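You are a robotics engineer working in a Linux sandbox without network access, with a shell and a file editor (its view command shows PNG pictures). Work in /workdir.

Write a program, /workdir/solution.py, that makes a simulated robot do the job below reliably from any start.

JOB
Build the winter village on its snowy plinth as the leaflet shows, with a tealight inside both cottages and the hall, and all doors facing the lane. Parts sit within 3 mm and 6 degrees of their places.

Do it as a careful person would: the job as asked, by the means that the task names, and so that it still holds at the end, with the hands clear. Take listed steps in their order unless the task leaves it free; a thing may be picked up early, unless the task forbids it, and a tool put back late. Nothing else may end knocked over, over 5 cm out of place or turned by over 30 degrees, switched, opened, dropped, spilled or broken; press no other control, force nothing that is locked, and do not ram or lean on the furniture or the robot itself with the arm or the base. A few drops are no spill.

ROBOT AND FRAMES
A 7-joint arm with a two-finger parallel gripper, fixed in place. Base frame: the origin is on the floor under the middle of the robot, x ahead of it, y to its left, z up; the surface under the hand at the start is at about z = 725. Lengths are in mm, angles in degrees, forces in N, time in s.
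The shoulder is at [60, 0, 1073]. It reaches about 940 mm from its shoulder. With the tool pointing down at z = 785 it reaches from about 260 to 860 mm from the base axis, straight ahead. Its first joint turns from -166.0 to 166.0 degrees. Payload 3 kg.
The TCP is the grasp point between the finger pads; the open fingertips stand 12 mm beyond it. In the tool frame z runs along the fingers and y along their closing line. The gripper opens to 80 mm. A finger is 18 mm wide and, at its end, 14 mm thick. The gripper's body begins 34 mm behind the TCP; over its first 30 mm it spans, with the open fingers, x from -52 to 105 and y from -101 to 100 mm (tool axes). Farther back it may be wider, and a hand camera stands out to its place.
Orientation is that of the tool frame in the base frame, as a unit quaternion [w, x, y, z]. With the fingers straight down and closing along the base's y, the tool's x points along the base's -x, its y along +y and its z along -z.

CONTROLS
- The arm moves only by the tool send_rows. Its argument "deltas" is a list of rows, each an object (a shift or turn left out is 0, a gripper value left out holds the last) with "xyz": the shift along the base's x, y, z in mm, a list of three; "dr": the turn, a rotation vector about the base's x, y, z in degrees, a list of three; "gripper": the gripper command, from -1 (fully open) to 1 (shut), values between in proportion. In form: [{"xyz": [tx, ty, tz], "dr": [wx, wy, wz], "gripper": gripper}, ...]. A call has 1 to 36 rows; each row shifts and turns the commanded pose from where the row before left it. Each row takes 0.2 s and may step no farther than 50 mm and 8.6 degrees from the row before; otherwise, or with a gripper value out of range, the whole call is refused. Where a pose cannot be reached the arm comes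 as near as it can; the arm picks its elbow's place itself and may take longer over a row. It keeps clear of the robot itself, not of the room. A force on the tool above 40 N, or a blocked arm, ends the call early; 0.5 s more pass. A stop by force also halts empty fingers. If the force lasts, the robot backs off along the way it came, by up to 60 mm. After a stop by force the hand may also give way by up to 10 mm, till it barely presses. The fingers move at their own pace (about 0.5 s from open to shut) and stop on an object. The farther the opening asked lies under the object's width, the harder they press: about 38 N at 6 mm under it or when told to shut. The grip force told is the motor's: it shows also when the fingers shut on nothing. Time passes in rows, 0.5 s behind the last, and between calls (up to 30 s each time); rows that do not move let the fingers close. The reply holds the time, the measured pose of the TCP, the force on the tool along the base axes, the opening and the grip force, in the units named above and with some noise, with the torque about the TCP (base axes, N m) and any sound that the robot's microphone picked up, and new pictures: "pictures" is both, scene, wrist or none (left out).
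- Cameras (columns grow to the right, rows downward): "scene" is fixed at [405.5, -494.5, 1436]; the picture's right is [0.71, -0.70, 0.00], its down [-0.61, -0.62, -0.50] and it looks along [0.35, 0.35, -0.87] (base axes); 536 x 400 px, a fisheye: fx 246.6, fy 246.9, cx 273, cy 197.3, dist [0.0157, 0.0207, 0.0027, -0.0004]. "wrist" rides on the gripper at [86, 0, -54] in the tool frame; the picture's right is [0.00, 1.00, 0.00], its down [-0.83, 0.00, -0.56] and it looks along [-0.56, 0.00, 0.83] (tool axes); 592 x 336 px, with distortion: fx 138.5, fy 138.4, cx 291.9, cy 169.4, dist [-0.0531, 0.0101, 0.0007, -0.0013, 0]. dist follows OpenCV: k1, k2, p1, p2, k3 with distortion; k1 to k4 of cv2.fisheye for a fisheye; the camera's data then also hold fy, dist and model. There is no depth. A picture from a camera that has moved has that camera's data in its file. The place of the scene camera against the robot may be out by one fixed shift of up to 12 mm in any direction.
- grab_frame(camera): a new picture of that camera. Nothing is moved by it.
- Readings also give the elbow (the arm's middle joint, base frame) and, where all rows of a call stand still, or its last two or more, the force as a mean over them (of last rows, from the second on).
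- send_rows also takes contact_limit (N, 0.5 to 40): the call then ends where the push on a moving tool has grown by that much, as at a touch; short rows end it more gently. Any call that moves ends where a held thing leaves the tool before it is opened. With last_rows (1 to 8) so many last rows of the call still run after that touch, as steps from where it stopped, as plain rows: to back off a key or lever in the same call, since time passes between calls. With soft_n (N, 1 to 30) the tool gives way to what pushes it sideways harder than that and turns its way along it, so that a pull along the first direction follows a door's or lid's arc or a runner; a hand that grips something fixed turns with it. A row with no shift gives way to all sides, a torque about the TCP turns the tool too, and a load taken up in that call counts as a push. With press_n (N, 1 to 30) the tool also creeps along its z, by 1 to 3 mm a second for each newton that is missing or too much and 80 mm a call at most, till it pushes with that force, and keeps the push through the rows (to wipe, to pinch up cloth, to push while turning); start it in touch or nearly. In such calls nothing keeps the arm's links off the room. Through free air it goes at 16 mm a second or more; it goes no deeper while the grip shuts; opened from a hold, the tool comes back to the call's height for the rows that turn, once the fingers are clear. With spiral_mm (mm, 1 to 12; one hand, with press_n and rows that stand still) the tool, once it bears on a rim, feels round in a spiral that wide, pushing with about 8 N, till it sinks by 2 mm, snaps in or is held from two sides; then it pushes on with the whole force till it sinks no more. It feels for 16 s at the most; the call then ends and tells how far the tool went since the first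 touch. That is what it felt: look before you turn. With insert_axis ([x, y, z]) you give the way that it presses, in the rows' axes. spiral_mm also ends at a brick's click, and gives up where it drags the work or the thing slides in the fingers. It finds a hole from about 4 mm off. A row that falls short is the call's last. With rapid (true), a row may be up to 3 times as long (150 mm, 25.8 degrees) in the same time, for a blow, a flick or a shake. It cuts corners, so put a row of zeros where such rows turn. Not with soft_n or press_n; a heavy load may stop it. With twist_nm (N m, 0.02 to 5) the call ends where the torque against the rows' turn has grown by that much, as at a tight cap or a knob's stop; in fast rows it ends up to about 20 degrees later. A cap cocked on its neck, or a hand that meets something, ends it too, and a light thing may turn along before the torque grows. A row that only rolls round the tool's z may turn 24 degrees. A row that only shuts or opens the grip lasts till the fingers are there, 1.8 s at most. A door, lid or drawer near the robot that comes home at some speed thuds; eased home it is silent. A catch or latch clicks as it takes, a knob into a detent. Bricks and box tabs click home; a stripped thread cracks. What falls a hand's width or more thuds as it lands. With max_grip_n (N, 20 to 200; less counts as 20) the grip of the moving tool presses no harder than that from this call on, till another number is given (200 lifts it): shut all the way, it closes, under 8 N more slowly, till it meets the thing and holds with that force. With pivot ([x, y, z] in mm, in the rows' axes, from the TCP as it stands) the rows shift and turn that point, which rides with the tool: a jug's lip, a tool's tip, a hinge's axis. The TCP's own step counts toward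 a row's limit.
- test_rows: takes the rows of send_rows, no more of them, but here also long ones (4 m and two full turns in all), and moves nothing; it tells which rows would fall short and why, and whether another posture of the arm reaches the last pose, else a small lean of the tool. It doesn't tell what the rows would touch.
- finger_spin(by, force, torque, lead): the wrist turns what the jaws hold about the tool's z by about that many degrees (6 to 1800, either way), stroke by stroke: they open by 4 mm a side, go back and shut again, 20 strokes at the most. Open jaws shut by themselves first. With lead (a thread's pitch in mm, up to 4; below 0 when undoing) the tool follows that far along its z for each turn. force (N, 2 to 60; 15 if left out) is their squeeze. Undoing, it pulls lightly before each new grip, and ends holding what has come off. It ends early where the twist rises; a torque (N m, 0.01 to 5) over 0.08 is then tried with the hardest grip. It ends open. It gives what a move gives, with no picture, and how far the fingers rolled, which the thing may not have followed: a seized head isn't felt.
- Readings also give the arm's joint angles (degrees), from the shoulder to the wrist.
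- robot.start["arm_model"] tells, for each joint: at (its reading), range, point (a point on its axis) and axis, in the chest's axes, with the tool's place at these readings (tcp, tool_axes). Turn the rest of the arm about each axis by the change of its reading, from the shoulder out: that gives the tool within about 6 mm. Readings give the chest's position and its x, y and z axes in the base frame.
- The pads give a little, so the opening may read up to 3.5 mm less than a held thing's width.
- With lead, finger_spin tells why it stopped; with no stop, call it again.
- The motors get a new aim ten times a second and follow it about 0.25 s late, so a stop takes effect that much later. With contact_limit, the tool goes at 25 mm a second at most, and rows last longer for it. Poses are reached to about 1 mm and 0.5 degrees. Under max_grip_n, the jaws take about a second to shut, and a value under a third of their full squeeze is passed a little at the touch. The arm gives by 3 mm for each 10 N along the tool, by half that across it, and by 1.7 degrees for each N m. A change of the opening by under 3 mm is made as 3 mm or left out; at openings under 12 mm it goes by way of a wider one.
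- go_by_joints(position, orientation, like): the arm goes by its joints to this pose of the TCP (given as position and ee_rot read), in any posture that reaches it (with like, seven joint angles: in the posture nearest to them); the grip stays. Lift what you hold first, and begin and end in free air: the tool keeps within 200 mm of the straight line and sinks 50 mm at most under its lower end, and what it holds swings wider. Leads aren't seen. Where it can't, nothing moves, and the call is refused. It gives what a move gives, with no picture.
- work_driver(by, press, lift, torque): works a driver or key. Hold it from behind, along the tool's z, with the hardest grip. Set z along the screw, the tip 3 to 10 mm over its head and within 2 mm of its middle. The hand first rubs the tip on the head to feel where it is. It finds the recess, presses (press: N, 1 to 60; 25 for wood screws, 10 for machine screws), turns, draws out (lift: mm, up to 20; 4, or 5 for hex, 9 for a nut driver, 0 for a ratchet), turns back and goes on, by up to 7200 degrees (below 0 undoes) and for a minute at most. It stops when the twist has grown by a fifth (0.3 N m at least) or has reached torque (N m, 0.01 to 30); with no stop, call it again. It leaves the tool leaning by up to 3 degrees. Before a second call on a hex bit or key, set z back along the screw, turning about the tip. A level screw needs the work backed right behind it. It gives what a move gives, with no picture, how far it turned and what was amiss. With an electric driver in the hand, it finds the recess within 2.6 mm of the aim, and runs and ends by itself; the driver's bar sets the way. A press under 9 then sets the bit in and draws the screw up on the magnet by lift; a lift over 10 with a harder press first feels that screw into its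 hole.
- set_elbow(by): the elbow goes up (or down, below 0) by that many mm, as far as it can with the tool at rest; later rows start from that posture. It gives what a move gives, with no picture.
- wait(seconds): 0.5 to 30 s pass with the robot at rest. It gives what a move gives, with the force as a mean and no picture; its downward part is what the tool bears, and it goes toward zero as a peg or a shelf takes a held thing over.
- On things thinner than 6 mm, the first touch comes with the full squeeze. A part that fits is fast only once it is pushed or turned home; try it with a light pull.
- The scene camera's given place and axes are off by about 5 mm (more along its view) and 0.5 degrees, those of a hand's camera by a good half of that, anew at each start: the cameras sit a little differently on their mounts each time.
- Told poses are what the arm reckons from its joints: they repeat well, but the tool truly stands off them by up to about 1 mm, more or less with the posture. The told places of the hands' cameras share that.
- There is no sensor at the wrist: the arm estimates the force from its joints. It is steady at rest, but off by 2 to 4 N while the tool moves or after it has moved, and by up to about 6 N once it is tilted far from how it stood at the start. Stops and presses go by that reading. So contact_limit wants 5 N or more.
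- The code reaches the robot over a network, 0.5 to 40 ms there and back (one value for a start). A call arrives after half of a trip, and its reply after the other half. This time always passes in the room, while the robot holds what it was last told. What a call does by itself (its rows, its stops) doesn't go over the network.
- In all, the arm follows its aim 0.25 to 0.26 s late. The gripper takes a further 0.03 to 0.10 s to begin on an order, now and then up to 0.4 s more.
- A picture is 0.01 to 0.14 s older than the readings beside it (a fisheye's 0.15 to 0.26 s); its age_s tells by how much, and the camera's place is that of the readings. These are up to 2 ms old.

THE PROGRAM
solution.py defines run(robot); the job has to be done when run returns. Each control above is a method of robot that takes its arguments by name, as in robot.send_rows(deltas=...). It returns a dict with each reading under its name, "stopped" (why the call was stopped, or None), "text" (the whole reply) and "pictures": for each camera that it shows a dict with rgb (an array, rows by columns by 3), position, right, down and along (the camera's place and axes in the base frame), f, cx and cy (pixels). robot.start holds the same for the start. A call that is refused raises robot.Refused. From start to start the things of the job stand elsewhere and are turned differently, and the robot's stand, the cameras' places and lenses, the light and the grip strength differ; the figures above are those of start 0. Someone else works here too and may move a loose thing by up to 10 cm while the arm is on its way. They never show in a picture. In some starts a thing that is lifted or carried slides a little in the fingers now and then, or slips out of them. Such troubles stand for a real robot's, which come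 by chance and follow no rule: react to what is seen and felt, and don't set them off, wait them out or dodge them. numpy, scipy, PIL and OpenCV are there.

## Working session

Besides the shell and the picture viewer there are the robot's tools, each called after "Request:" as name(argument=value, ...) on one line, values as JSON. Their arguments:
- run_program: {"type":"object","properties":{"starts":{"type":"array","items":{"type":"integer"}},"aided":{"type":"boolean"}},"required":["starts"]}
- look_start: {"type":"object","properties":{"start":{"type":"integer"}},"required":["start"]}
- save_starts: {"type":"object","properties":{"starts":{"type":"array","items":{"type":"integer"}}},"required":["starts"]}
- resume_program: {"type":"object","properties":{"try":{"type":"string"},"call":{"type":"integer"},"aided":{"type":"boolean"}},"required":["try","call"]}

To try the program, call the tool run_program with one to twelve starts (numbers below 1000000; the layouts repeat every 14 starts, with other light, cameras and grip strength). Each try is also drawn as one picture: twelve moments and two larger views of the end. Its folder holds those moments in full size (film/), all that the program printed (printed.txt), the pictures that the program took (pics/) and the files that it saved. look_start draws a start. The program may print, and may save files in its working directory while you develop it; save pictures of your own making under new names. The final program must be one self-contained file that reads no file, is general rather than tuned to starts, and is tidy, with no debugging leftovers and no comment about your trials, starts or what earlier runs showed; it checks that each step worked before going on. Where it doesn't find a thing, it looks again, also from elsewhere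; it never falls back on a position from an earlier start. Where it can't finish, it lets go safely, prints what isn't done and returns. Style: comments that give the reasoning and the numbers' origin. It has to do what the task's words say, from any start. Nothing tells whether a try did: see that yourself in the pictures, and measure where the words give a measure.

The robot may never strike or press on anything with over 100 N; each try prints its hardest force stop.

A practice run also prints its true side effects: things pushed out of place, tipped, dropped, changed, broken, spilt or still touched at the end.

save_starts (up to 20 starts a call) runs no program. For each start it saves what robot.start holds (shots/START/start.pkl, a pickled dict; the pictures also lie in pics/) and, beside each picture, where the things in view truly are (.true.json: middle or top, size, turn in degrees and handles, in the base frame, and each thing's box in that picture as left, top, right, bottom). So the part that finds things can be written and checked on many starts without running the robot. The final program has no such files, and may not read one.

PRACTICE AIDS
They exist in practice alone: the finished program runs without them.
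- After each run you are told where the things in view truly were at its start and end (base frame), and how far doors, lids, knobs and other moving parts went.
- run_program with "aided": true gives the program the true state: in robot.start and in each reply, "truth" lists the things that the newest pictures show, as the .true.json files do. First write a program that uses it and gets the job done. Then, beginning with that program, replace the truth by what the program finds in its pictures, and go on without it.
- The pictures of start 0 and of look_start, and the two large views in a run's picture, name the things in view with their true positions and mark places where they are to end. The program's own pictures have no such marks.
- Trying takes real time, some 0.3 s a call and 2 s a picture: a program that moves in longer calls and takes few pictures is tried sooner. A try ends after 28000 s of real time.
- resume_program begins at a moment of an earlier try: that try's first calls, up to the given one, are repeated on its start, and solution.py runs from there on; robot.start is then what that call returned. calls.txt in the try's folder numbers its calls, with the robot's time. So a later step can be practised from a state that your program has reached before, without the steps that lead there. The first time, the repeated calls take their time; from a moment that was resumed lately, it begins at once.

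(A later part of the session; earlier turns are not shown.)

```bash
cd /workdir && cat src/00_head.py src/10_geometry.py src/20_parts.py
```

```text
"""Builds the winter village on its plinth, step by step as the leaflet shows.

The hand's camera is calibrated on the plinth and the parts are found by colour and outline. Each
part is then measured again from close by, gripped, measured in the hand together with the plinth,
and lowered into its recess, which leaves it 0.8 mm of play a side. Lengths are in mm, angles in
degrees, and poses are 4 x 4 matrices in the base frame unless said otherwise.
"""
import collections
import contextlib
import functools
import itertools

import cv2
import numpy as np
from scipy.spatial import ConvexHull
from scipy.spatial.transform import Rotation


# ---------------------------------------------------------------------------------- geometry

def frame(position=(0, 0, 0), yaw=0.0, pitch=0.0):
    """The pose at a position, turned about z and then about its own y."""
    pose = np.eye(4)
    pose[:3, :3] = Rotation.from_euler('ZY', [yaw, pitch], degrees=True).as_matrix()
    pose[:3, 3] = position
    return pose


def tool_frame(position=(0, 0, 0), yaw=0.0, lean=0.0):
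    """A pose of the TCP. The camera faces towards yaw; lean swings the fingers that way."""
    return frame(position, yaw, 180 - lean)


def carry(pose, points):
    return np.asarray(points, float) @ pose[:3, :3].T + pose[:3, 3]


def carry_all(poses, points):
    """The points as each of many poses carries them."""
    return points @ poses[:, :3, :3].swapaxes(1, 2) + poses[:, None, :3, 3]


def invert(pose):
    return np.linalg.inv(pose)


def nudge(pose, step):
    """The pose shifted by step[:3] and turned about its origin by the rotation vector step[3:].

    Many steps give many poses.
    """
    moved = np.broadcast_to(pose, (*step.shape[:-1], 4, 4)).copy()
    moved[..., :3, 3] += step[..., :3]
    if step.shape[-1] > 3:
        moved[..., :3, :3] = Rotation.from_rotvec(step[..., 3:], degrees=True).as_matrix() @ pose[..., :3, :3]
    return moved


def step_between(start, end):
    """The step for which nudge(start, step) is end."""
    turn = Rotation.from_matrix(end[:3, :3] @ start[:3, :3].T).as_rotvec(degrees=True)
    return np.r_[end[:3, 3] - start[:3, 3], turn]


def raised(pose, height):
    return nudge(pose, np.array([0.0, 0.0, height]))


def backed(tool, distance):
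    """The tool drawn back along its fingers."""
    return nudge(tool, -distance * tool[:3, 2])


def yaw_of(pose):
    """The turn about z, read from the y axis, which stays level when the tool leans."""
    return np.degrees(np.arctan2(-pose[0, 1], pose[1, 1]))


def tilt_of(pose):
    return np.degrees(np.arccos(np.clip(pose[2, 2], -1, 1)))


def wrap(angle):
    return (angle + 180) % 360 - 180


def unit(vectors):
    return vectors / np.maximum(np.linalg.norm(vectors, axis=-1, keepdims=True), 1e-9)


def ramp(values, start, end):
    return np.clip((values - start) / (end - start), 0, 1)


def box(width, depth, bottom, top, x=0.0, y=0.0):
    return np.array([[x + i * width / 2, y + j * depth / 2, z]
                     for i in (-1, 1) for j in (-1, 1) for z in (bottom, top)])


def ring(diameter, z, x=0.0, y=0.0, corners=32):
    angles = np.arange(corners) * 2 * np.pi / corners
    return np.c_[x + diameter / 2 * np.cos(angles), y + diameter / 2 * np.sin(angles),
                 np.full(corners, z)]


def rectangle(width, depth, z, x=0.0, y=0.0):
    return np.array([[x + i * width / 2, y + j * depth / 2, z]
                     for i, j in ((1, 1), (-1, 1), (-1, -1), (1, -1))])


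def lathe(*profile):
    """The corners of a turned solid, from (diameter, height) pairs."""
    return np.vstack([ring(diameter, z) for diameter, z in profile])


def prism(section, length, axis):
    """The corners of a solid with the given (across, z) section that runs along x or y."""
    corners = np.array([[end, across, z] for across, z in section for end in (-length / 2, length / 2)])
    return corners if axis == 'x' else corners[:, [1, 0, 2]]


def edge_samples(start, end, left, right, spacing):
    """Rows of point, direction and the two faces' normals along an edge, clear of its corners."""
    length = np.linalg.norm(end - start)
    count = max(1, int(length / spacing) - 1)
    along = (np.arange(count) + 1) / (count + 1)
    points = start + along[:, None] * (end - start)
    return np.c_[points, np.tile(np.r_[(end - start) / length, left, right], (count, 1))]


class Solid:
    """A convex piece of a thing, in one colour."""

    def __init__(self, corners, colour=None):
        self.hull = ConvexHull(corners)
        self.corners = self.hull.points[self.hull.vertices]
        self.planes = np.unique(self.hull.equations.round(4), axis=0)
        self.colour = colour

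    @property
    def centroid(self):
        apex = self.corners.mean(axis=0)
        triangles = self.hull.points[self.hull.simplices] - apex
        return apex + np.average(triangles.sum(axis=1) / 4, axis=0, weights=np.abs(np.linalg.det(triangles)))

    def edges(self, spacing):
        normals, rows = self.hull.equations[:, :3], []
        for face, neighbours in enumerate(self.hull.neighbors):
            for corner, other in enumerate(neighbours):
                if other > face and normals[face] @ normals[other] < 0.9999:
                    ends = self.hull.points[np.delete(self.hull.simplices[face], corner)]
                    rows.append(edge_samples(*ends, normals[face], normals[other], spacing))
        return np.vstack(rows)

    def skin(self, spacing):
        """Rows of point and normal, strewn evenly over the surface."""
        triangles = self.hull.points[self.hull.simplices]
        areas = np.linalg.norm(np.cross(*(triangles[:, 1:] - triangles[:, :1]).swapaxes(0, 1)), axis=1) / 2
        count = np.arange(int(areas.sum() / spacing ** 2) + 1)
        faces = np.searchsorted(areas.cumsum() / areas.sum(), (count + 0.5) / len(count))
        # Steps of irrational length fill a square without clumps; it is folded onto the triangle.
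        spots = np.sort(count[:, None] * (0.7549, 0.5698) % 1, axis=1)
        shares = np.diff(spots, prepend=0, append=1, axis=1)
        return np.c_[(shares[:, :, None] * triangles[faces]).sum(axis=1), self.hull.equations[faces, :3]]

    def distance(self, points):
        """How far points lie outside (a little short of the truth beyond edges and corners)."""
        return (points @ self.planes[:, :3].T + self.planes[:, 3]).max(axis=-1)

    def span(self, starts, ways, grow=0):
        """The least and greatest t for which start + t * way lies in the solid, grown by so much."""
        depth = starts @ self.planes[:, :3].T + self.planes[:, 3] - grow
        rate = ways @ self.planes[:, :3].T
        crossing = -depth / np.where(np.abs(rate) < 1e-9, 1e-9, rate)
        return np.where(rate <= -1e-9, crossing, 0).max(axis=1), np.where(rate > -1e-9, crossing, np.inf).min(axis=1)

    def hides(self, points, eye, grow):
        """Whether the solid, grown by so much, lies on the lines of sight from eye to points."""
        enter, leave = self.span(points, eye - points, grow)
        return enter < leave.clip(None, 1)


class Shape:
    """Solids with hollows for the fingers, and rims round openings (anticlockwise from outside)."""

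    def __init__(self, solids, rims=(), hollows=(), spacing=2.0, dark=False):
        self.solids = [Solid(corners, colour) for colour, corners in solids]
        self.hollows = [Solid(corners) for corners in hollows]
        self.rims, self.dark, self.spacing = rims, dark, spacing
        self.corners = np.vstack([solid.corners for solid in self.solids])
        self.low, self.high = self.corners.min(axis=0), self.corners.max(axis=0)
        self.middle = (self.low + self.high) / 2
        self.size = np.linalg.norm(self.corners - self.middle, axis=1).max()
        rows = [solid.edges(spacing) for solid in self.solids]
        for rim in rims:
            out = unit(np.cross(rim[1] - rim[0], rim[2] - rim[1]))
            for start, end in zip(rim, np.roll(rim, -1, axis=0)):
                rows.append(edge_samples(start, end, out, unit(np.cross(out, end - start)), spacing))
        self.edges = np.vstack(rows)
        self.outline = np.vstack([self.corners, self.edges[:, :3]])

    def distance(self, points):
        return np.min([solid.distance(points) for solid in self.solids], axis=0)

    def clearance(self, points):
        """Like distance, but hollows count as outside."""
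        return np.max([self.distance(points)] + [-hollow.distance(points) for hollow in self.hollows], axis=0)

    def hides(self, points, eye, grow):
        return np.any([solid.hides(points, eye, grow) for solid in self.solids], axis=0)

    @functools.cache
    def cloud(self, spacing):
        """Points all over the shape, its edges and corners included, about so far apart."""
        points = np.vstack([self.outline] + [solid.skin(spacing / 2)[:, :3] for solid in self.solids])
        return points[np.unique((points / spacing).round(), axis=0, return_index=True)[1]]

    def seen_edges(self, eye):
        """The edge samples that show from eye: outlines and sharp creases that nothing covers."""
        sight = unit(eye - self.edges[:, :3])
        left, right = ((self.edges[:, i:i + 3] * sight).sum(axis=1) for i in (6, 9))
        sharp = (self.edges[:, 6:9] * self.edges[:, 9:]).sum(axis=1) < 0.85
        edges = self.edges[(np.maximum(left, right) > 0) & (sharp | (left * right < 0))]
        edges = edges[~self.hides(edges[:, :3], eye, -0.1)]
        if self.dark:
            # On a dark thing, an edge with more of the thing behind it does not show.
            edges = edges[~self.hides(edges[:, :3], 2 * edges[:, :3] - eye, -0.1)]
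        return edges


class Thing:
    """A shape where it is believed to be; kind tells more of a part."""

    def __init__(self, kind, pose):
        self.kind, self.shape, self.pose = kind, getattr(kind, 'shape', kind), pose

    @property
    def middle(self):
        return carry(self.pose, self.shape.middle)

    @property
    def corners(self):
        return carry(self.pose, self.shape.corners)

    @property
    def top(self):
        return self.corners[:, 2].max()

    @property
    def bottom(self):
        return self.corners[:, 2].min()

    def distance_to(self, point):
        """Over the table, from the thing's middle."""
        return np.linalg.norm(self.middle[:2] - point[:2])

    def depth_in(self, other):
        """How deep the thing reaches into another one's outline."""
        return -other.shape.distance(carry(invert(other.pose) @ self.pose, self.shape.outline)).min()

    def gap_to(self, other, limit):
        """The least distance to another thing (below 0 where they overlap), or limit if it is more."""
        if np.linalg.norm(self.middle - other.middle) < self.shape.size + other.shape.size + limit:
            into = invert(other.pose) @ self.pose
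            for shape, points in ((other.shape, carry(into, self.shape.outline)),
                                  (self.shape, carry(invert(into), other.shape.corners))):
                near = points[((points > shape.low - abs(limit)) & (points < shape.high + abs(limit))).all(axis=1)]
                if len(near):
                    limit = min(limit, shape.clearance(near).min())
        return limit


# ---------------------------------------------------------------------------- the hand and kit

FULL_GAP = 80.0
CAMERA_PLACE = (86, 0, -54)
TABLE = 725.0           # as told; the plinth's pictures refine it
# Kept from each joint's end for the corrections that follow a plan. The elbow needs little, since
# the arm can swing it aside.
JOINT_RESERVE = np.array([8, 8, 8, 2, 8, 5, 6])


@functools.cache
def fingers(gap):
    """The pads (told: 18 x 14, ending 12 beyond the TCP) and the shanks that flare behind them."""
    solids = []
    for side in (-1, 1):
        solids.append(box(18, 14, -10, 12, y=side * (gap / 2 + 7)))
        solids.append(np.vstack([rectangle(18, 12, -9, y=side * (gap / 2 + 9)),
                                 rectangle(22, 24, -35, y=side * (gap / 2 + 18))]))
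    return Shape([(None, solid) for solid in solids], spacing=3)


@functools.cache
def hand_outline(gap):
    """What the hand covers in its own pictures."""
    return Shape([(None, box(60, 202, -100, -35))] + [(None, s.corners) for s in fingers(gap).solids], spacing=50)


# The told extents of the gripper's body, split into the pieces that the scene camera shows.
HAND_BODY = Shape([(None, corners) for corners in (
    np.vstack([rectangle(46, 202, -34), rectangle(64, 204, -100)]),      # palm
    box(30, 48, -100, -42, x=-38),                                       # box at its back
    box(36, 34, -86, -44, x=90),                                         # camera
    box(90, 16, -112, -72, x=45),                                        # camera's stalk
    box(110, 204, -165, -100), box(130, 130, -280, -165))], spacing=5)   # wrist

# Two opposite faces to pinch: the tool's yaws on the part, the width between the faces, how far
# they run to either side of the middle (0 on turned parts), their bottom and top, and how far they
# lie off the part's middle along the closing line.
Faces = collections.namedtuple('Faces', 'yaws width run bottom top aside', defaults=[0])
# Spots (x, z) on a front wall's marks and beside them, and the weights of log red, green and blue
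# by which the marks stand out by about 1.
Front = collections.namedtuple('Front', 'marks plain weights')
ACROSS_X, ACROSS_Y, ANY_SIDE, ALL_ROUND = (90, 270), (0, 180), range(0, 360, 90), range(0, 360, 15)


class Kind:
    """A sort of part, measured from pictures. Its origin is the middle of its foot.

    period is the turn after which its outline repeats (0: round), depth how far its foot ends under
    the top that it is set into, and tips the least and greatest height of the fingertips on it.
    front tells the wall with the door, which looks along -y, and sag how much farther than other
    parts it can slide without falling.
    """

    def __init__(self, name, solids, rims=(), period=0, faces=(), depth=7.0, tips=(9, 90), front=None, sag=0, **looks):
        self.name, self.period, self.faces, self.front = name, period, faces, front
        self.depth, self.tips, self.sag = depth, tips, sag
        self.shape = Shape(solids, rims, **looks)
        self.centroid = np.average([solid.centroid for solid in self.shape.solids], axis=0,
                                   weights=[solid.hull.volume for solid in self.shape.solids])
        self.colours = sorted({solid.colour for solid in self.shape.solids} - {None})

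    def footprint(self, colour):
        """The outline from above of the pieces in one colour, and the heights at which it holds."""
        corners = np.vstack([solid.corners for solid in self.shape.solids if solid.colour == colour])
        reach = np.linalg.norm(corners[:, :2], axis=1)
        widest = corners[reach > reach.max() - 0.7, 2]
        heights = (widest.min() + 2, widest.max() - 2) if np.ptp(widest) > 30 else (widest.mean(),)
        return corners[ConvexHull(corners[:, :2]).vertices], heights


def walls(name, colour, width, depth, faces, front):
    """An open box, 62 high, with walls of 4."""
    rims = [rectangle(width - 8, depth - 8, 62), rectangle(width - 8, depth - 8, 0)[::-1]]
    return Kind(name, [(colour, box(width, depth, 0, 62))], rims, 180, faces, front=front,
                hollows=[box(width - 8, depth - 8, -50, 112)])


def cottage(colour, weights):
    # The brown door hardly shows on red, but only the front has windows in a gable wall.
    return walls(f'{colour} cottage', colour, 58, 76,
                 [Faces(ACROSS_X, 58, 38, 0, 62), Faces(ACROSS_Y, 76, 29, 0, 62)],
                 Front([(-12, 48), (12, 48), (12, 28)], [(-12, 59), (0, 58), (12, 59), (12, 10), (0, 10)], weights))


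def roof(name, length, ridge, axis):
    """Two slopes on a spigot that fits the walls; it is taken by its chimney, whose cap may catch a slip."""
    spigot = (length - 15.6, 48.4) if axis == 'x' else (48.4, length - 15.6)
    top = ridge + 18
    return Kind(name, [('white', prism([(0, ridge), (-32, 8.5), (32, 8.5), (-31, 7), (31, 7)], length, axis)),
                       ('brown', box(16, 16, ridge - 10, top - 2)), ('white', box(16.5, 16.5, top - 2, top)),
                       (None, box(*spigot, 0, 7.5))],
                period=180, faces=[Faces(ANY_SIDE, 16, 8, ridge - 8, top)], sag=12)


CHURCH_DOOR = Front(*([(x, z) for x in (-out, out) for z in (11, 16, 21)] for out in (3, 15)), (0, -0.5, 0))
SOCKET = 27.6
# A tealight is low, so the fingertips go with it into the house's recess, 5 over its foot.
TEALIGHT = Kind('tealight', [('white', lathe((38, 0), (38, 20))), ('amber', lathe((5.5, 20), (8, 26), (1, 36)))],
                faces=[Faces(ALL_ROUND, 38, 0, 0, 20)], depth=12.0, tips=(7, 15))
RED, BLUE = cottage('red', (0, 0.7, 0)), cottage('blue', (0, 1.1, -0.8))
# The hall is longer than the hand opens; endwise it can be taken by one wall only.
HALL = walls('hall', 'cream', 100, 58, [Faces(ACROSS_Y, 58, 50, 0, 62), Faces(ACROSS_X, 4, 25, 0, 62, 48),
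                                        Faces(ACROSS_X, 4, 25, 0, 62, -48)], CHURCH_DOOR)
SHORT_ROOF, LONG_ROOF = roof('short roof', 82, 41, 'y'), roof('long roof', 106, 43, 'x')
TOWER = Kind('tower', [('cream', box(42, 42, 0, 88))], [rectangle(SOCKET, SOCKET, 88)], 90,
             [Faces(ANY_SIDE, 42, 21, 0, 88)], front=CHURCH_DOOR)
BELFRY = Kind('belfry', [('brown', box(38, 38, 7, 39)), (None, box(26, 26, 0, 7.5))],
              [rectangle(SOCKET, SOCKET, 39)], 90, [Faces(ANY_SIDE, 38, 19, 7, 39)])
# The spire is wider than the belfry, so the fingertips may reach down past its skirt.
SPIRE = Kind('spire', [('teal', np.vstack([box(41, 41, 7, 18), rectangle(5, 5, 59)])), (None, box(26, 26, 0, 7.5)),
                       ('amber', lathe((2, 60), (5.4, 62), (5.4, 63.5), (2, 65.4)))],
             period=90, faces=[Faces(ANY_SIDE, 41, 20, 7, 18)], tips=(2.5, 12))
# At other heights the rim of the lamp's cap meets a groove in the pads and may stay caught in it.
LAMP = Kind('lamp', [('black', lathe((24, 0), (24, 7), (6, 10))), ('black', lathe((5, 8), (5, 56))),
                     ('amber', lathe((15, 55), (15, 66.5))), ('black', lathe((17, 66.5), (17, 67.2), (1, 76)))],
            faces=[Faces(ALL_ROUND, 17, 0, 55, 67)], tips=(53, 53))
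FIR = Kind('fir', [('brown', lathe((30, 0), (30, 9))), ('green', lathe((36, 11), (36, 21), (18, 31))),
                   ('green', lathe((28, 31.5), (28, 39), (13.5, 50))), ('green', lathe((20, 50), (20, 58), (0, 76)))],
           faces=[Faces(ALL_ROUND, 20, 0, 50, 58)], tips=(44, 52), dark=True)
# Only a hand that lies along the fence has room in front of the church, so it is pinched endwise.
FENCE = Kind('fence', [('white', box(80, 18, 0, 7)), ('brown', box(75, 4, 7, 35.5))],
             period=180, faces=[Faces(ACROSS_X, 75, 2, 10, 33), Faces(ACROSS_Y, 4, 37, 10, 33)])

# The leaflet's steps 2 to 8: each part, its x and y on the plinth, and the step it stands on, if
# any. The lane lies on the plinth's -y side, so no part is turned against the plinth.
Step = collections.namedtuple('Step', 'name kind x y on', defaults=[None])
STEPS = [
    Step("red cottage's tealight", TEALIGHT, -165, 40), Step("hall's tealight", TEALIGHT, 34, 50),
    Step("blue cottage's tealight", TEALIGHT, 168, 40),
    Step('red cottage', RED, -165, 40), Step('hall', HALL, 34, 50), Step('blue cottage', BLUE, 168, 40),
    Step("red cottage's roof", SHORT_ROOF, -165, 40, 'red cottage'), Step("hall's roof", LONG_ROOF, 34, 50, 'hall'),
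    Step("blue cottage's roof", SHORT_ROOF, 168, 40, 'blue cottage'),
    Step('tower', TOWER, -62, 50), Step('belfry', BELFRY, -62, 50, 'tower'), Step('spire', SPIRE, -62, 50, 'belfry'),
    Step('fence', FENCE, -35, -62), Step('left lamp', LAMP, -118, -62), Step('right lamp', LAMP, 75, -68),
    Step('left fir', FIR, -190, -62), Step('middle fir', FIR, 108, -20), Step('right fir', FIR, 185, -62)]
PLINTH_TOP, RECESS_FLOOR, WELL_FLOOR, PLAY = 22.0, 15.0, 10.0, 0.8


def recess(step):
    """The rim of the recess that takes a step's part: its foot, with the play all round."""
    width, depth = np.ptp(step.kind.shape.solids[0].corners[:, :2], axis=0) + 2 * PLAY
    if step.kind.period:
        return rectangle(width, depth, PLINTH_TOP, step.x, step.y)
    return ring(width, PLINTH_TOP, step.x, step.y, corners=24)


RECESSES = [recess(step) for step in STEPS if step.on is None and step.kind is not TEALIGHT]
LANES = [rectangle(198, 18, PLINTH_TOP, -75, -30.5), rectangle(24, 120, PLINTH_TOP, 34, -40)]
PLINTH = Kind('plinth', [('white', box(440, 200, 0, PLINTH_TOP))], RECESSES, period=360, spacing=4.0,
              hollows=[np.vstack([rim + (0, 0, RECESS_FLOOR - PLINTH_TOP), rim + (0, 0, 50)]) for rim in RECESSES[:3]])
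# An A3 card that stands like a tent; its printed side looks along -y.
LEAFLET = Kind('leaflet', [('white', prism([(-98, 0), (97, 0), (22, 278), (25, 278)], 420, 'x'))],
               period=360, spacing=8.0)
```

```bash
cd /workdir && cat src/30_view.py src/40_find.py
```

```text
# ------------------------------------------------------------------------------------ pictures

CLEAR_EDGE = 0.08       # contrast from which an edge stands well above the pictures' grain


class Camera:
    """The hand's camera: its lens, and its true place on the tool as far as it is known."""

    def __init__(self, start):
        picture = start['pictures']['wrist']
        self.focal = np.array([picture['f'], picture.get('fy', picture['f'])])
        # The told centre counts from the first pixel's corner, arrays from its middle.
        self.centre = np.array([picture['cx'], picture['cy']]) - 0.5
        self.dist = np.array(picture['dist'], float)
        self.told_mount = frame(CAMERA_PLACE)
        self.told_mount[:3, :3] = told_pose(start)[:3, :3].T @ self.axes(picture)
        self.mount = self.told_mount.copy()
        rows, columns = picture['rgb'].shape[:2]
        self.all_rays = unit(self.rays(np.stack(np.meshgrid(np.arange(columns), np.arange(rows)), -1)))

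    @staticmethod
    def axes(picture):
        return Rotation.from_matrix(np.c_[picture['right'], picture['down'], picture['along']]).as_matrix()

    def project(self, points):
        """Pixels of points given in the camera's frame; those behind it fall far outside."""
        k1, k2, p1, p2, k3 = self.dist
        depth = np.maximum(points[..., 2], 1e-3)
        x, y = (np.clip(points[..., i] / depth, -4, 4) for i in (0, 1))
        r2 = x * x + y * y
        gain = 1 + r2 * (k1 + r2 * (k2 + r2 * k3))
        return np.stack([x * gain + 2 * p1 * x * y + p2 * (r2 + 2 * x * x),
                         y * gain + p1 * (r2 + 2 * y * y) + 2 * p2 * x * y], -1) * self.focal + self.centre

    def rays(self, pixels):
        flat = ((np.asarray(pixels, float) - self.centre) / self.focal).reshape(-1, 1, 2)
        ideal = cv2.undistortPointsIter(flat, np.eye(3), self.dist, None, None, (cv2.TERM_CRITERIA_COUNT, 30, 0))
        return np.c_[ideal.reshape(-1, 2), np.ones(len(flat))]


def told_pose(reply):
    pose = frame(reply['position'])
    pose[:3, :3] = Rotation.from_quat(np.roll(reply['ee_rot'], -1)).as_matrix()
    return pose


def sample(image, pixels):
    """The image, interpolated at pixels of any leading shape."""
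    flat = pixels.reshape(-1, 2).astype(np.float32)
    rows = np.pad(flat, ((0, 1024 - len(flat) % 1024), (0, 0))).reshape(-1, 1024, 2)
    values = cv2.remap(image, rows, None, cv2.INTER_CUBIC, borderMode=cv2.BORDER_REPLICATE)
    return values.reshape(-1, *image.shape[2:])[:len(flat)].reshape(*pixels.shape[:-1], *image.shape[2:])


class View:
    """One picture of the hand's camera, with the pose of the tool and of its fingers."""

    def __init__(self, camera, reply):
        picture = reply['pictures']['wrist']
        self.camera = camera
        # The picture's axes are told more finely than the tool's quaternion.
        self.tool = frame(reply['position'])
        self.tool[:3, :3] = camera.axes(picture) @ camera.told_mount[:3, :3].T
        self.hand = hand_outline(round(reply['finger_gap']))
        # Lenses blur light, not its coded values: edges lie true only in linear light.
        self.light = cv2.GaussianBlur((picture['rgb'].astype(np.float32) / 255) ** 2.2, (0, 0), 0.6)
        self.colours = None

    def free(self):
        """1 where the picture looks past the hand, 0 on the hand and along the border."""
        rows, columns = self.light.shape[:2]
        pixels = np.stack(np.meshgrid(np.arange(1.5, columns, 4), np.arange(1.5, rows, 4)), -1)
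        far = carry(self.camera.mount, 300 * self.camera.rays(pixels))
        hidden = self.hand.hides(far, self.camera.mount[:3, 3], 2).reshape(pixels.shape[:2])
        hidden[[0, -1]] = hidden[:, [0, -1]] = True
        return cv2.resize((~hidden).astype(np.uint8), (columns, rows), interpolation=cv2.INTER_NEAREST)

    @property
    def pose(self):
        return self.tool @ self.camera.mount

    def project(self, points):
        return self.camera.project(carry(invert(self.pose), points))

    def shows(self, points, others=()):
        """Whether points are in the picture and hidden by neither the hand nor other things."""
        pixels = self.project(points)
        seen = ((pixels > 5) & (pixels < np.array(self.light.shape[1::-1]) - 6)).all(axis=1)
        eye = self.pose[:3, 3]
        for shape, pose in [(self.hand, self.tool)] + [(other.shape, other.pose) for other in others]:
            back = invert(pose)
            seen[seen] = ~shape.hides(carry(back, points[seen]), carry(back, eye), 1.5)
        return seen

    def paint(self, image, corner, points, value):
        """Fills the outline of points in a cutting of the picture that begins at corner."""
        outline = cv2.convexHull(((self.project(points) - corner).clip(-2000, 2000) * 16).round().astype(np.int32))
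        cv2.fillConvexPoly(image, outline, value, shift=4)

    def crests(self, blur):
        """For each pixel, the products xx, xy, yy of the light's slope, scaled to about 1 on any clear edge."""
        light = cv2.GaussianBlur(self.light, (0, 0), blur) if blur else self.light
        across, down = (cv2.Scharr(light, -1, *order) / 32 for order in ((1, 0), (0, 1)))
        products = np.stack([across * across, across * down, down * down], -1).sum(axis=2)
        products /= light.mean(axis=2, keepdims=True) + 0.01
        peaks = cv2.dilate(products[..., 0] + products[..., 2], np.ones((3 + 2 * round(blur),) * 2))
        return products / (peaks[..., None] + (CLEAR_EDGE / (2 + blur)) ** 2)

    def find_edges(self, points, directions, reach):
        """Looks for the edge near each point, across its direction and up to reach pixels away.

        Returns the pixels found, the normals searched along and the edges' contrast.
        """
        pixels = self.project(points)
        along = unit(self.project(points + 0.5 * directions) - pixels)
        normals = along[:, ::-1] * (1, -1)
        offsets = np.arange(-reach - 1, reach + 1.1, 0.25)
        lines = pixels[:, None] + offsets[:, None] * normals[:, None]
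        profile = sum(sample(self.light, lines + k * along[:, None]) for k in (-1, 0, 1)) / 3
        slope = np.linalg.norm(profile[:, 4:] - profile[:, :-4], axis=2)
        offsets = offsets[2:-2]
        # Contrast is judged against the local light, so that dark edges count like bright ones.
        contrast = slope / np.sqrt(profile[:, 2:-2].mean(axis=2).clip(0) + 0.01)
        peaks = (slope[:, 1:-1] >= slope[:, :-2]) & (slope[:, 1:-1] > slope[:, 2:])
        merit = peaks * np.sqrt(contrast[:, 1:-1]) * np.exp(-0.5 * (offsets[1:-1] / reach) ** 2)
        rows, best = np.arange(len(points)), merit.argmax(axis=1) + 1
        before, peak, after = (slope[rows, best + k] for k in (-1, 0, 1))
        shift = offsets[best] + 0.125 * np.clip((after - before) / (2 * peak - before - after + 1e-9), -1, 1)
        return pixels + shift[:, None] * normals, normals, contrast[rows, best] * (merit.max(axis=1) > 0)


def edges_in(view, thing, others):
    """The thing's edge samples that a view shows, in the thing's own frame."""
    eye = view.pose[:3, 3]
    edges = thing.shape.seen_edges(carry(invert(thing.pose), eye))
    return edges[view.shows(carry(thing.pose, edges[:, :3]), in_the_way(others, eye, thing))]


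def in_sight(view, thing, others):
    """The share of the thing's edges that a view shows, of those that face it."""
    return len(edges_in(view, thing, others)) / len(thing.shape.seen_edges(carry(invert(thing.pose), view.pose[:3, 3])))


def in_the_way(others, eye, thing):
    """Those of the other things that come near the line of sight to a thing."""
    sight = thing.middle - eye

    def is_near(other):
        along = np.clip((other.middle - eye) @ sight / (sight @ sight), 0, 1)
        return np.linalg.norm(eye + along * sight - other.middle) < other.shape.size + thing.shape.size

    return [other for other in others if other is not thing and is_near(other)]


def fit(thing, views, spread, others=(), reaches=(3, 2, 1.3), axes=np.eye(3), calibrate=False):
    """Moves a thing till its edges lie on those in the views; returns the share of them that do.

    spread tells how far the pose may be out, along and about the given axes. With calibrate, the
    camera's place on the tool is fitted as well. Round by round, edges are sought less far away.
    """
    camera, probe = views[0].camera, 0.05
    freedoms = np.kron(np.eye(2), axes.T) * np.array(spread)[:, None]
    # The camera's place is told to about 3 mm and 0.3 degrees.
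    slack = np.diag([3, 3, 3, 0.3, 0.3, 0.3]) if calibrate else np.zeros((0, 6))
    first, amounts, share = thing.pose, np.zeros(6 + len(slack)), 0.0
    if calibrate:
        amounts[6:] = step_between(camera.told_mount, camera.mount) / slack.diagonal()
    shown = [(view, edges) for view in views if len(edges := edges_in(view, thing, others)) >= 8]
    for reach in reaches if shown else ():
        misses, rates, weights = [], [], []
        for view, edges in shown:
            local, points = edges[:, :3], carry(thing.pose, edges[:, :3])
            found, normals, contrast = view.find_edges(points, edges[:, 3:6] @ thing.pose[:3, :3].T, reach)
            pixels = view.project(points)
            moved = [view.project(carry(nudge(thing.pose, probe * step), local)) for step in freedoms]
            moved += [camera.project(carry(invert(view.tool @ nudge(camera.mount, probe * step)), points))
                      for step in slack]
            rates.append(((np.array(moved) - pixels) * normals).sum(axis=2).T / probe)
            misses.append(((found - pixels) * normals).sum(axis=1))
            weights.append(np.clip(contrast / CLEAR_EDGE, 0, 1) ** 2)
        misses, rates, weights = (np.concatenate(rows) for rows in (misses, rates, weights))
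        change = np.zeros(len(amounts))
        for _ in range(8):
            # Far misses are other edges. Neighbouring samples err alike, so each counts for a pixel.
            trust = weights / (1 + ((misses - rates @ change) / (reach / 4)) ** 2)
            change = np.linalg.solve((rates.T * trust) @ rates + np.eye(len(amounts)),
                                     (rates.T * trust) @ misses - amounts)
        amounts += change
        thing.pose = nudge(first, amounts[:6] @ freedoms)
        if calibrate:
            camera.mount = nudge(camera.told_mount, amounts[6:] @ slack)
        share = np.mean(weights * (np.abs(misses - rates @ change) < 0.6))
    return share


# ------------------------------------------------------------------------------ finding things

# Hue and its spread in the plane of log(red / green) and log(blue / green), measured against grey.
HUES = {'red': (0, 12), 'brown': (-33, 20), 'cream': (-72, 14), 'amber': (-70, 20),
        'green': (-137, 13), 'teal': (-161, 10), 'blue': (132, 25)}
SNOW_TO_MAT = 3.2       # how much brighter the plinth is than the grey mat
LEAST_MERIT = 0.15
SHARP_RANGE = 600.0     # from farther away a small part covers too few pixels to tell


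def grid(pose, width, depth, cell):
    """Rows of points that cover a rectangle round the pose's origin."""
    x, y = np.meshgrid(np.arange(-width / 2, width / 2 + 1, cell), np.arange(-depth / 2, depth / 2 + 1, cell))
    return carry(pose, np.stack([x, y, 0 * x], -1))


def mosaic(views, images, points, others=()):
    """The mean of the views' images at a grid of points; near views count more."""
    flat = points.reshape(-1, 3)
    total, weight = np.zeros(len(flat)), np.full(len(flat), 0.02)
    for view, image in zip(views, images):
        trust = ramp(np.linalg.norm(flat - view.pose[:3, 3], axis=1), SHARP_RANGE + 150, 200) ** 2
        near = np.flatnonzero(trust)
        pixels = view.project(flat[near])
        seen = sample(view.free, pixels) > 0
        for other in others:
            back = invert(other.pose)
            seen &= ~other.shape.hides(carry(back, flat[near]), carry(back, view.pose[:3, 3]), 3)
        total[near[seen]] += trust[near[seen]] * sample(image, pixels[seen])
        weight[near[seen]] += trust[near[seen]]
    return (total / weight).reshape(points.shape[:2]).astype(np.float32)


def match_plans(layers, points, yaws):
    """How well plans fit their mosaics at each point of the grid, and at which of the yaws.

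    A layer is a mosaic with a plan: outlines painted over one another, each with 1 where the
    mosaic should be high, -1 where it should be low, or 0.
    """
    across = points[0, 1] - points[0, 0]
    cell, turn = np.linalg.norm(across), np.degrees(np.arctan2(across[1], across[0]))
    matches = np.zeros((len(yaws), *points.shape[:2]), np.float32)
    for match, yaw in zip(matches, yaws):
        for flat, plan in layers:
            half = int(np.linalg.norm(plan[0][0], axis=1).max() / cell) + 1
            shades = np.zeros((2 * half + 1, 2 * half + 1), np.float32)
            for outline, shade in plan:
                corners = carry(frame(yaw=yaw - turn), outline)[:, :2] / cell + half
                cv2.fillConvexPoly(shades, (corners * 16).round().astype(np.int32), shade, shift=4)
            shades /= np.where(shades > 0, (shades > 0).sum(), (shades < 0).sum())
            match += cv2.filter2D(flat, -1, shades, borderType=cv2.BORDER_CONSTANT)
    return matches.max(axis=0), np.array(yaws)[matches.argmax(axis=0)]


def best_places(layers, points, yaws, count=1):
    match, yaw = match_plans(layers, points, yaws)
    peaks = np.flatnonzero((match == cv2.dilate(match, np.ones((7, 7)))) & (match >= 0.4 * match.max()))
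    peaks = peaks[np.argsort(-match.flat[peaks])][:count]
    return [frame(points.reshape(-1, 3)[peak], yaw.flat[peak]) for peak in peaks]


def widened(outline, by):
    """A round or rectangular outline, moved outwards by so much."""
    half = np.abs(outline[:, :2]).max(axis=0)
    return outline * (*((half + by).clip(0) / half), 0)


def find_plinth(views, height):
    """Seeks a bright slab with dark recesses, which needs no knowledge of the light."""
    points = grid(frame([450, 100, height + PLINTH_TOP]), 1500, 1700, 5)
    blues = [np.log(view.light[..., 2] + 0.02) for view in views]
    flat = mosaic(views, [blue - cv2.blur(blue, (61, 61)) for blue in blues], points)
    plan = [(rectangle(490, 250, 0), -1), (rectangle(440, 200, 0), 1)] + [(rim, -1) for rim in RECESSES]
    return raised(best_places([(flat, plan)], points, range(0, 360, 3))[0], -PLINTH_TOP)


class Table:
    """The grey mat with the kit on it. Its y points away from the robot, at the wall behind it."""

    def __init__(self, plinth, views, shoulder):
        self.plinth, self.leaflet = plinth, []
        away = np.sign(plinth.pose[:2, 1] @ (plinth.pose[:2, 3] - shoulder[:2]))
        self.pose, self.size = frame(plinth.pose[:3, 3], yaw_of(plinth.pose) + 90 - 90 * away), (900, 400)
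        # The light's colour is the same in all pictures, and the snow shows it.
        snow = np.median(np.vstack([self.snow_in(view) for view in views]), axis=0)
        self.cast = snow / snow[1]

    def snow_in(self, view):
        points = raised(self.plinth.pose, PLINTH_TOP)
        points = grid(points, 420, 180, 15).reshape(-1, 3)
        return sample(view.light, view.project(points[view.shows(points)]))

    def colour(self, view, name):
        """How well each pixel of the view has the colour (0 to 1)."""
        if view.colours is None:
            light = view.light / self.cast
            light = np.log(light / self.exposure(view, light) + 0.02)
            red, blue, shade = light[..., 0] - light[..., 1], light[..., 2] - light[..., 1], light.mean(axis=2)
            strength, hue = np.hypot(red, blue), np.degrees(np.arctan2(blue, red))
            found = {paint: ramp(strength, 0.12, 0.3) * np.exp(-0.25 * (wrap(hue - middle) / spread) ** 4)
                     for paint, (middle, spread) in HUES.items()}
            found['amber'] *= ramp(shade, -1.2, -0.6)
            found['white'] = ramp(strength, 0.3, 0.18) * ramp(shade, 0.25, 0.6)
            found['black'] = ramp(strength, 0.4, 0.25) * ramp(shade, -0.5, -1.1)
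            found['mat'] = ramp(strength, 0.18, 0.1) * ramp(np.abs(shade + 0.2), 0.9, 0.7)
            view.colours = {paint: (255 * image).astype(np.uint8) for paint, image in found.items()}
        return view.colours[name] / np.float32(255)

    def exposure(self, view, light):
        """How bright the mat is in this picture: each one is exposed anew."""
        points = grid(self.pose, *self.size, 20).reshape(-1, 3)
        points = points[np.linalg.norm(points - view.pose[:3, 3], axis=1) < SHARP_RANGE]
        spots = sample(light, view.project(points[view.shows(points, [self.plinth, *self.leaflet])])).clip(1e-3)
        grey = spots[np.ptp(np.log(spots), axis=1) < 0.15]
        if len(grey) >= 20:
            return np.median(grey)
        snow = self.snow_in(view)
        return np.median(snow[:, 1]) / SNOW_TO_MAT if len(snow) >= 20 else np.median(light)

    def measure(self, views):
        """Finds the rectangle that holds the most mat and the least else."""
        cell = 10.0
        points = grid(self.pose, 1800, 1200, cell)
        mat = mosaic(views, [self.colour(view, 'mat') for view in views], points, self.leaflet)
        for thing in (self.plinth, *self.leaflet):
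            mat[thing.shape.distance(carry(invert(thing.pose), points) + (0, 0, 1)) < 10] = 1
        best, middle = (-np.inf,), np.array(mat.shape[::-1]) // 2
        for turn in np.arange(-15, 15.1, 0.5):
            turned = cv2.warpAffine(mat, cv2.getRotationMatrix2D(middle.astype(float), turn, 1), mat.shape[::-1]) - 0.45
            spans = [slice(at - 10, at + 10) for at in middle]
            for axis in (0, 1) * 2:
                gains = turned[spans[1]].sum(axis=0) if axis == 0 else turned[:, spans[0]].sum(axis=1)
                sums, at = np.r_[0, gains.cumsum()], middle[axis]
                spans[axis] = slice(sums[:at].argmin(), at + sums[at:].argmax())
            best = max(best, (turned[spans[1], spans[0]].sum(), turn, spans), key=lambda entry: entry[0])
        _, turn, spans = best
        centre = (np.array([span.start + span.stop - 1 for span in spans]) / 2 - middle) * cell
        self.pose = self.pose @ frame(yaw=turn) @ frame([*centre, 0])
        self.size = tuple((span.stop - span.start) * cell for span in spans)

    def find_leaflet(self, views):
        """Seeks the white card's lower edge behind the plinth; tells how well its outline fits."""
        points = grid(self.pose, *self.size, 5)
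        white = mosaic(views, [self.colour(view, 'white') for view in views], points)
        white[self.plinth.shape.distance(carry(invert(self.plinth.pose), points) + (0, 0, 1)) < 20] = 0
        plan = [(rectangle(470, 80, 0, y=-87), -1), (rectangle(420, 50, 0, y=-72), 1)]
        foot = best_places([(white, plan)], points, yaw_of(self.pose) + np.arange(-30, 31))[0]
        # White parts beside it mislead along that edge, so its ends are sought higher up.
        face = foot @ frame([0, -38, 140]) @ frame(yaw=90, pitch=-66.6) @ frame(yaw=-90)
        strip = mosaic(views, [self.colour(view, 'white') for view in views], grid(face, 900, 100, 5)).mean(axis=0)
        shift = 5 * np.convolve(strip, np.ones(85), 'same').argmax() - 450
        leaflet = Thing(LEAFLET, foot @ frame([shift, 0, 0]))
        self.leaflet = [leaflet]
        return fit(leaflet, views, upright(LEAFLET, 10, 2), reaches=(5, 3, 2))

    def inside(self, points):
        """How far points lie inside the mat's edges."""
        return (np.array(self.size) / 2 - np.abs(carry(invert(self.pose), points)[..., :2])).min(axis=-1)

    def likeness(self, thing, views, others=()):
        """How well the thing's colours fill its outline in the views and end there (up to 1).

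        None if no view shows enough of it.
        """
        paints = thing.kind.colours
        sums, weights = np.zeros((2, len(paints))), np.zeros((2, len(paints)))
        for view in views:
            eye = view.pose[:3, 3]
            pixels = view.project(carry(thing.pose, thing.shape.corners))
            low = np.maximum(pixels.min(axis=0) - 5, 0).astype(int)
            high = np.minimum(pixels.max(axis=0) + 6, view.free.shape[::-1]).astype(int)
            distance = np.linalg.norm(thing.middle - eye)
            if (high - low < 8).any() or distance > SHARP_RANGE + thing.shape.size or np.abs(pixels).max() > 1500:
                continue
            window = np.s_[low[1]:high[1], low[0]:high[0]]
            labels, free = np.zeros(high[::-1] - low[::-1], np.uint8), view.free[window].copy()
            for solid in thing.shape.solids:
                if solid.colour:
                    view.paint(labels, low, carry(thing.pose, solid.corners), paints.index(solid.colour) + 1)
            if len(thing.shape.rims) == 2:
                # The ground shows through a box that is open at both ends.
                openings = np.zeros((2, *free.shape), np.uint8)
                for opening, rim in zip(openings, thing.shape.rims):
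                    view.paint(opening, low, carry(thing.pose, rim), 1)
                free[openings.all(axis=0)] = 0
            for other in in_the_way(others, eye, thing):
                # A nearer thing hides this one. A farther one only says nothing about its surround.
                cover = np.zeros_like(free)
                for solid in other.shape.solids:
                    view.paint(cover, low, carry(other.pose, solid.corners), 1)
                in_front = other.shape.hides(carry(invert(other.pose), thing.middle[None]),
                                             carry(invert(other.pose), eye), thing.shape.size / 2)[0]
                free[(cover > 0) & ((in_front and other.kind is not PLINTH) | (labels == 0))] = 0
            free = free > 0
            if (free & (labels > 0)).sum() < 0.35 * max((labels > 0).sum(), 20):
                continue
            near, far = (cv2.dilate(labels, np.ones((k, k), np.uint8)) > 0 for k in (3, 7))
            for index, paint in enumerate(paints):
                image = self.colour(view, paint)[window]
                for side, region in enumerate((labels == index + 1, far & ~near)):
                    sums[side, index] += image[region & free].sum()
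                    weights[side, index] += (region & free).sum()
        if not weights[0].any():
            return None
        # Small marks such as a chimney or a flame count for more than their area.
        fill, spill = sums / np.maximum(weights, 1)
        return np.average(fill - spill, weights=np.sqrt(weights[0]))

    def merit(self, thing, views, others, shift=4):
        """Fits a standing part to the nearest views; tells how well its outline and colours agree."""
        near = sorted(views, key=lambda view: np.linalg.norm(view.pose[:3, 3] - thing.middle))[:8]
        edges = fit(thing, near, upright(thing.kind, shift, 5), others, reaches=(4, 3, 2, 1.3, 1.3))
        likeness = self.likeness(thing, near, others)
        return None if likeness is None else likeness * edges

    def candidates(self, kind, count, views, others, points):
        """The likeliest upright places of a kind of part on a grid of points, each with its merit."""
        free = self.inside(points) > -10
        for other in others:
            free &= other.shape.distance(carry(invert(other.pose), points) + (0, 0, 10)) > 0
        layers = []
        for colour in kind.colours:
            # A point inside a part has the part's colour from wherever it is seen.
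            outline, heights = kind.footprint(colour)
            images = [self.colour(view, colour) for view in views]
            flat = np.min([mosaic(views, images, points + (0, 0, z), self.leaflet) for z in heights], axis=0)
            plan = [(widened(outline, by), shade) for by, shade in ((11, -1), (2, 0), (-2, 1))]
            layers.append((flat * free, plan + [(widened(rim, -5), 0) for rim in kind.shape.rims]))
        things = [Thing(kind, pose) for pose in best_places(layers, points, range(0, kind.period or 1, 6), count)]
        return [(self.merit(thing, views, others) or 0, thing) for thing in things]

    def find_parts(self, kinds, views, others):
        """One upright part for each of kinds, as far as the views show them; the surest claim first."""
        wanted, found = collections.Counter(kinds), []
        points = grid(self.pose, *self.size, 4)
        entries = [entry for kind, count in wanted.items()
                   for entry in self.candidates(kind, count + 3, views, others, points)]
        for merit, thing in sorted(entries, key=lambda entry: -entry[0]):
            if merit > LEAST_MERIT and wanted[thing.kind] and not any(overlap(thing, other) for other in found):
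                wanted[thing.kind] -= 1
                found.append(thing)
        return found


def overlap(thing, other):
    """Whether two things would stand deep in one another."""
    return thing.distance_to(other.middle) < 15 or max(thing.depth_in(other), other.depth_in(thing)) > 4


def door_sign(part, views, others):
    """How strongly the front's marks show where the part's pose has them (about 1); None if that wall is unseen.

    A wall counts as seen where a millimetre of it covers 0.14 pixels even when foreshortened.
    """
    marks, plain, weights = part.kind.front
    spots, best, sign = carry(part.pose, [(x, part.shape.low[1], z) for x, z in marks + plain]), 0.14, None
    for view in views:
        sight = view.pose[:3, 3] - spots.mean(axis=0)
        clarity = view.camera.focal[0] * (-part.pose[:3, 1] @ sight) / (sight @ sight)
        if clarity > best and view.shows(spots, in_the_way(others, view.pose[:3, 3], part)).all():
            tones = np.log(sample(view.light, view.project(spots)).clip(0) + 0.005) @ weights
            sign, best = np.median(tones[:len(marks)]) - np.median(tones[len(marks):]), clarity
    return sign


def look_alikes(part, upside_down):
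    """The part in all poses that have its outline; a plain box has it upside down as well."""
    turns = [frame(yaw=yaw) for yaw in range(0, 360, part.kind.period or 360)]
    if upside_down and part.kind.front:
        turns += [turn @ frame([0, 0, part.shape.high[2]], pitch=180) for turn in turns]
    return [Thing(part.kind, part.pose @ turn) for turn in turns]


def upright(kind, shift, turn):
    """How far the pose of a thing that stands on a known level may be out."""
    return [shift, shift, 0.01, 0.01, 0.01, turn if kind.period else 0.01]


def stands(part):
    return tilt_of(part.pose) < 1


def freedom(part, shift, turn):
    """How far the pose of a part may be out, whether it stands or not."""
    return upright(part.kind, shift, turn) if stands(part) else [shift] * 3 + [turn] * 3
```

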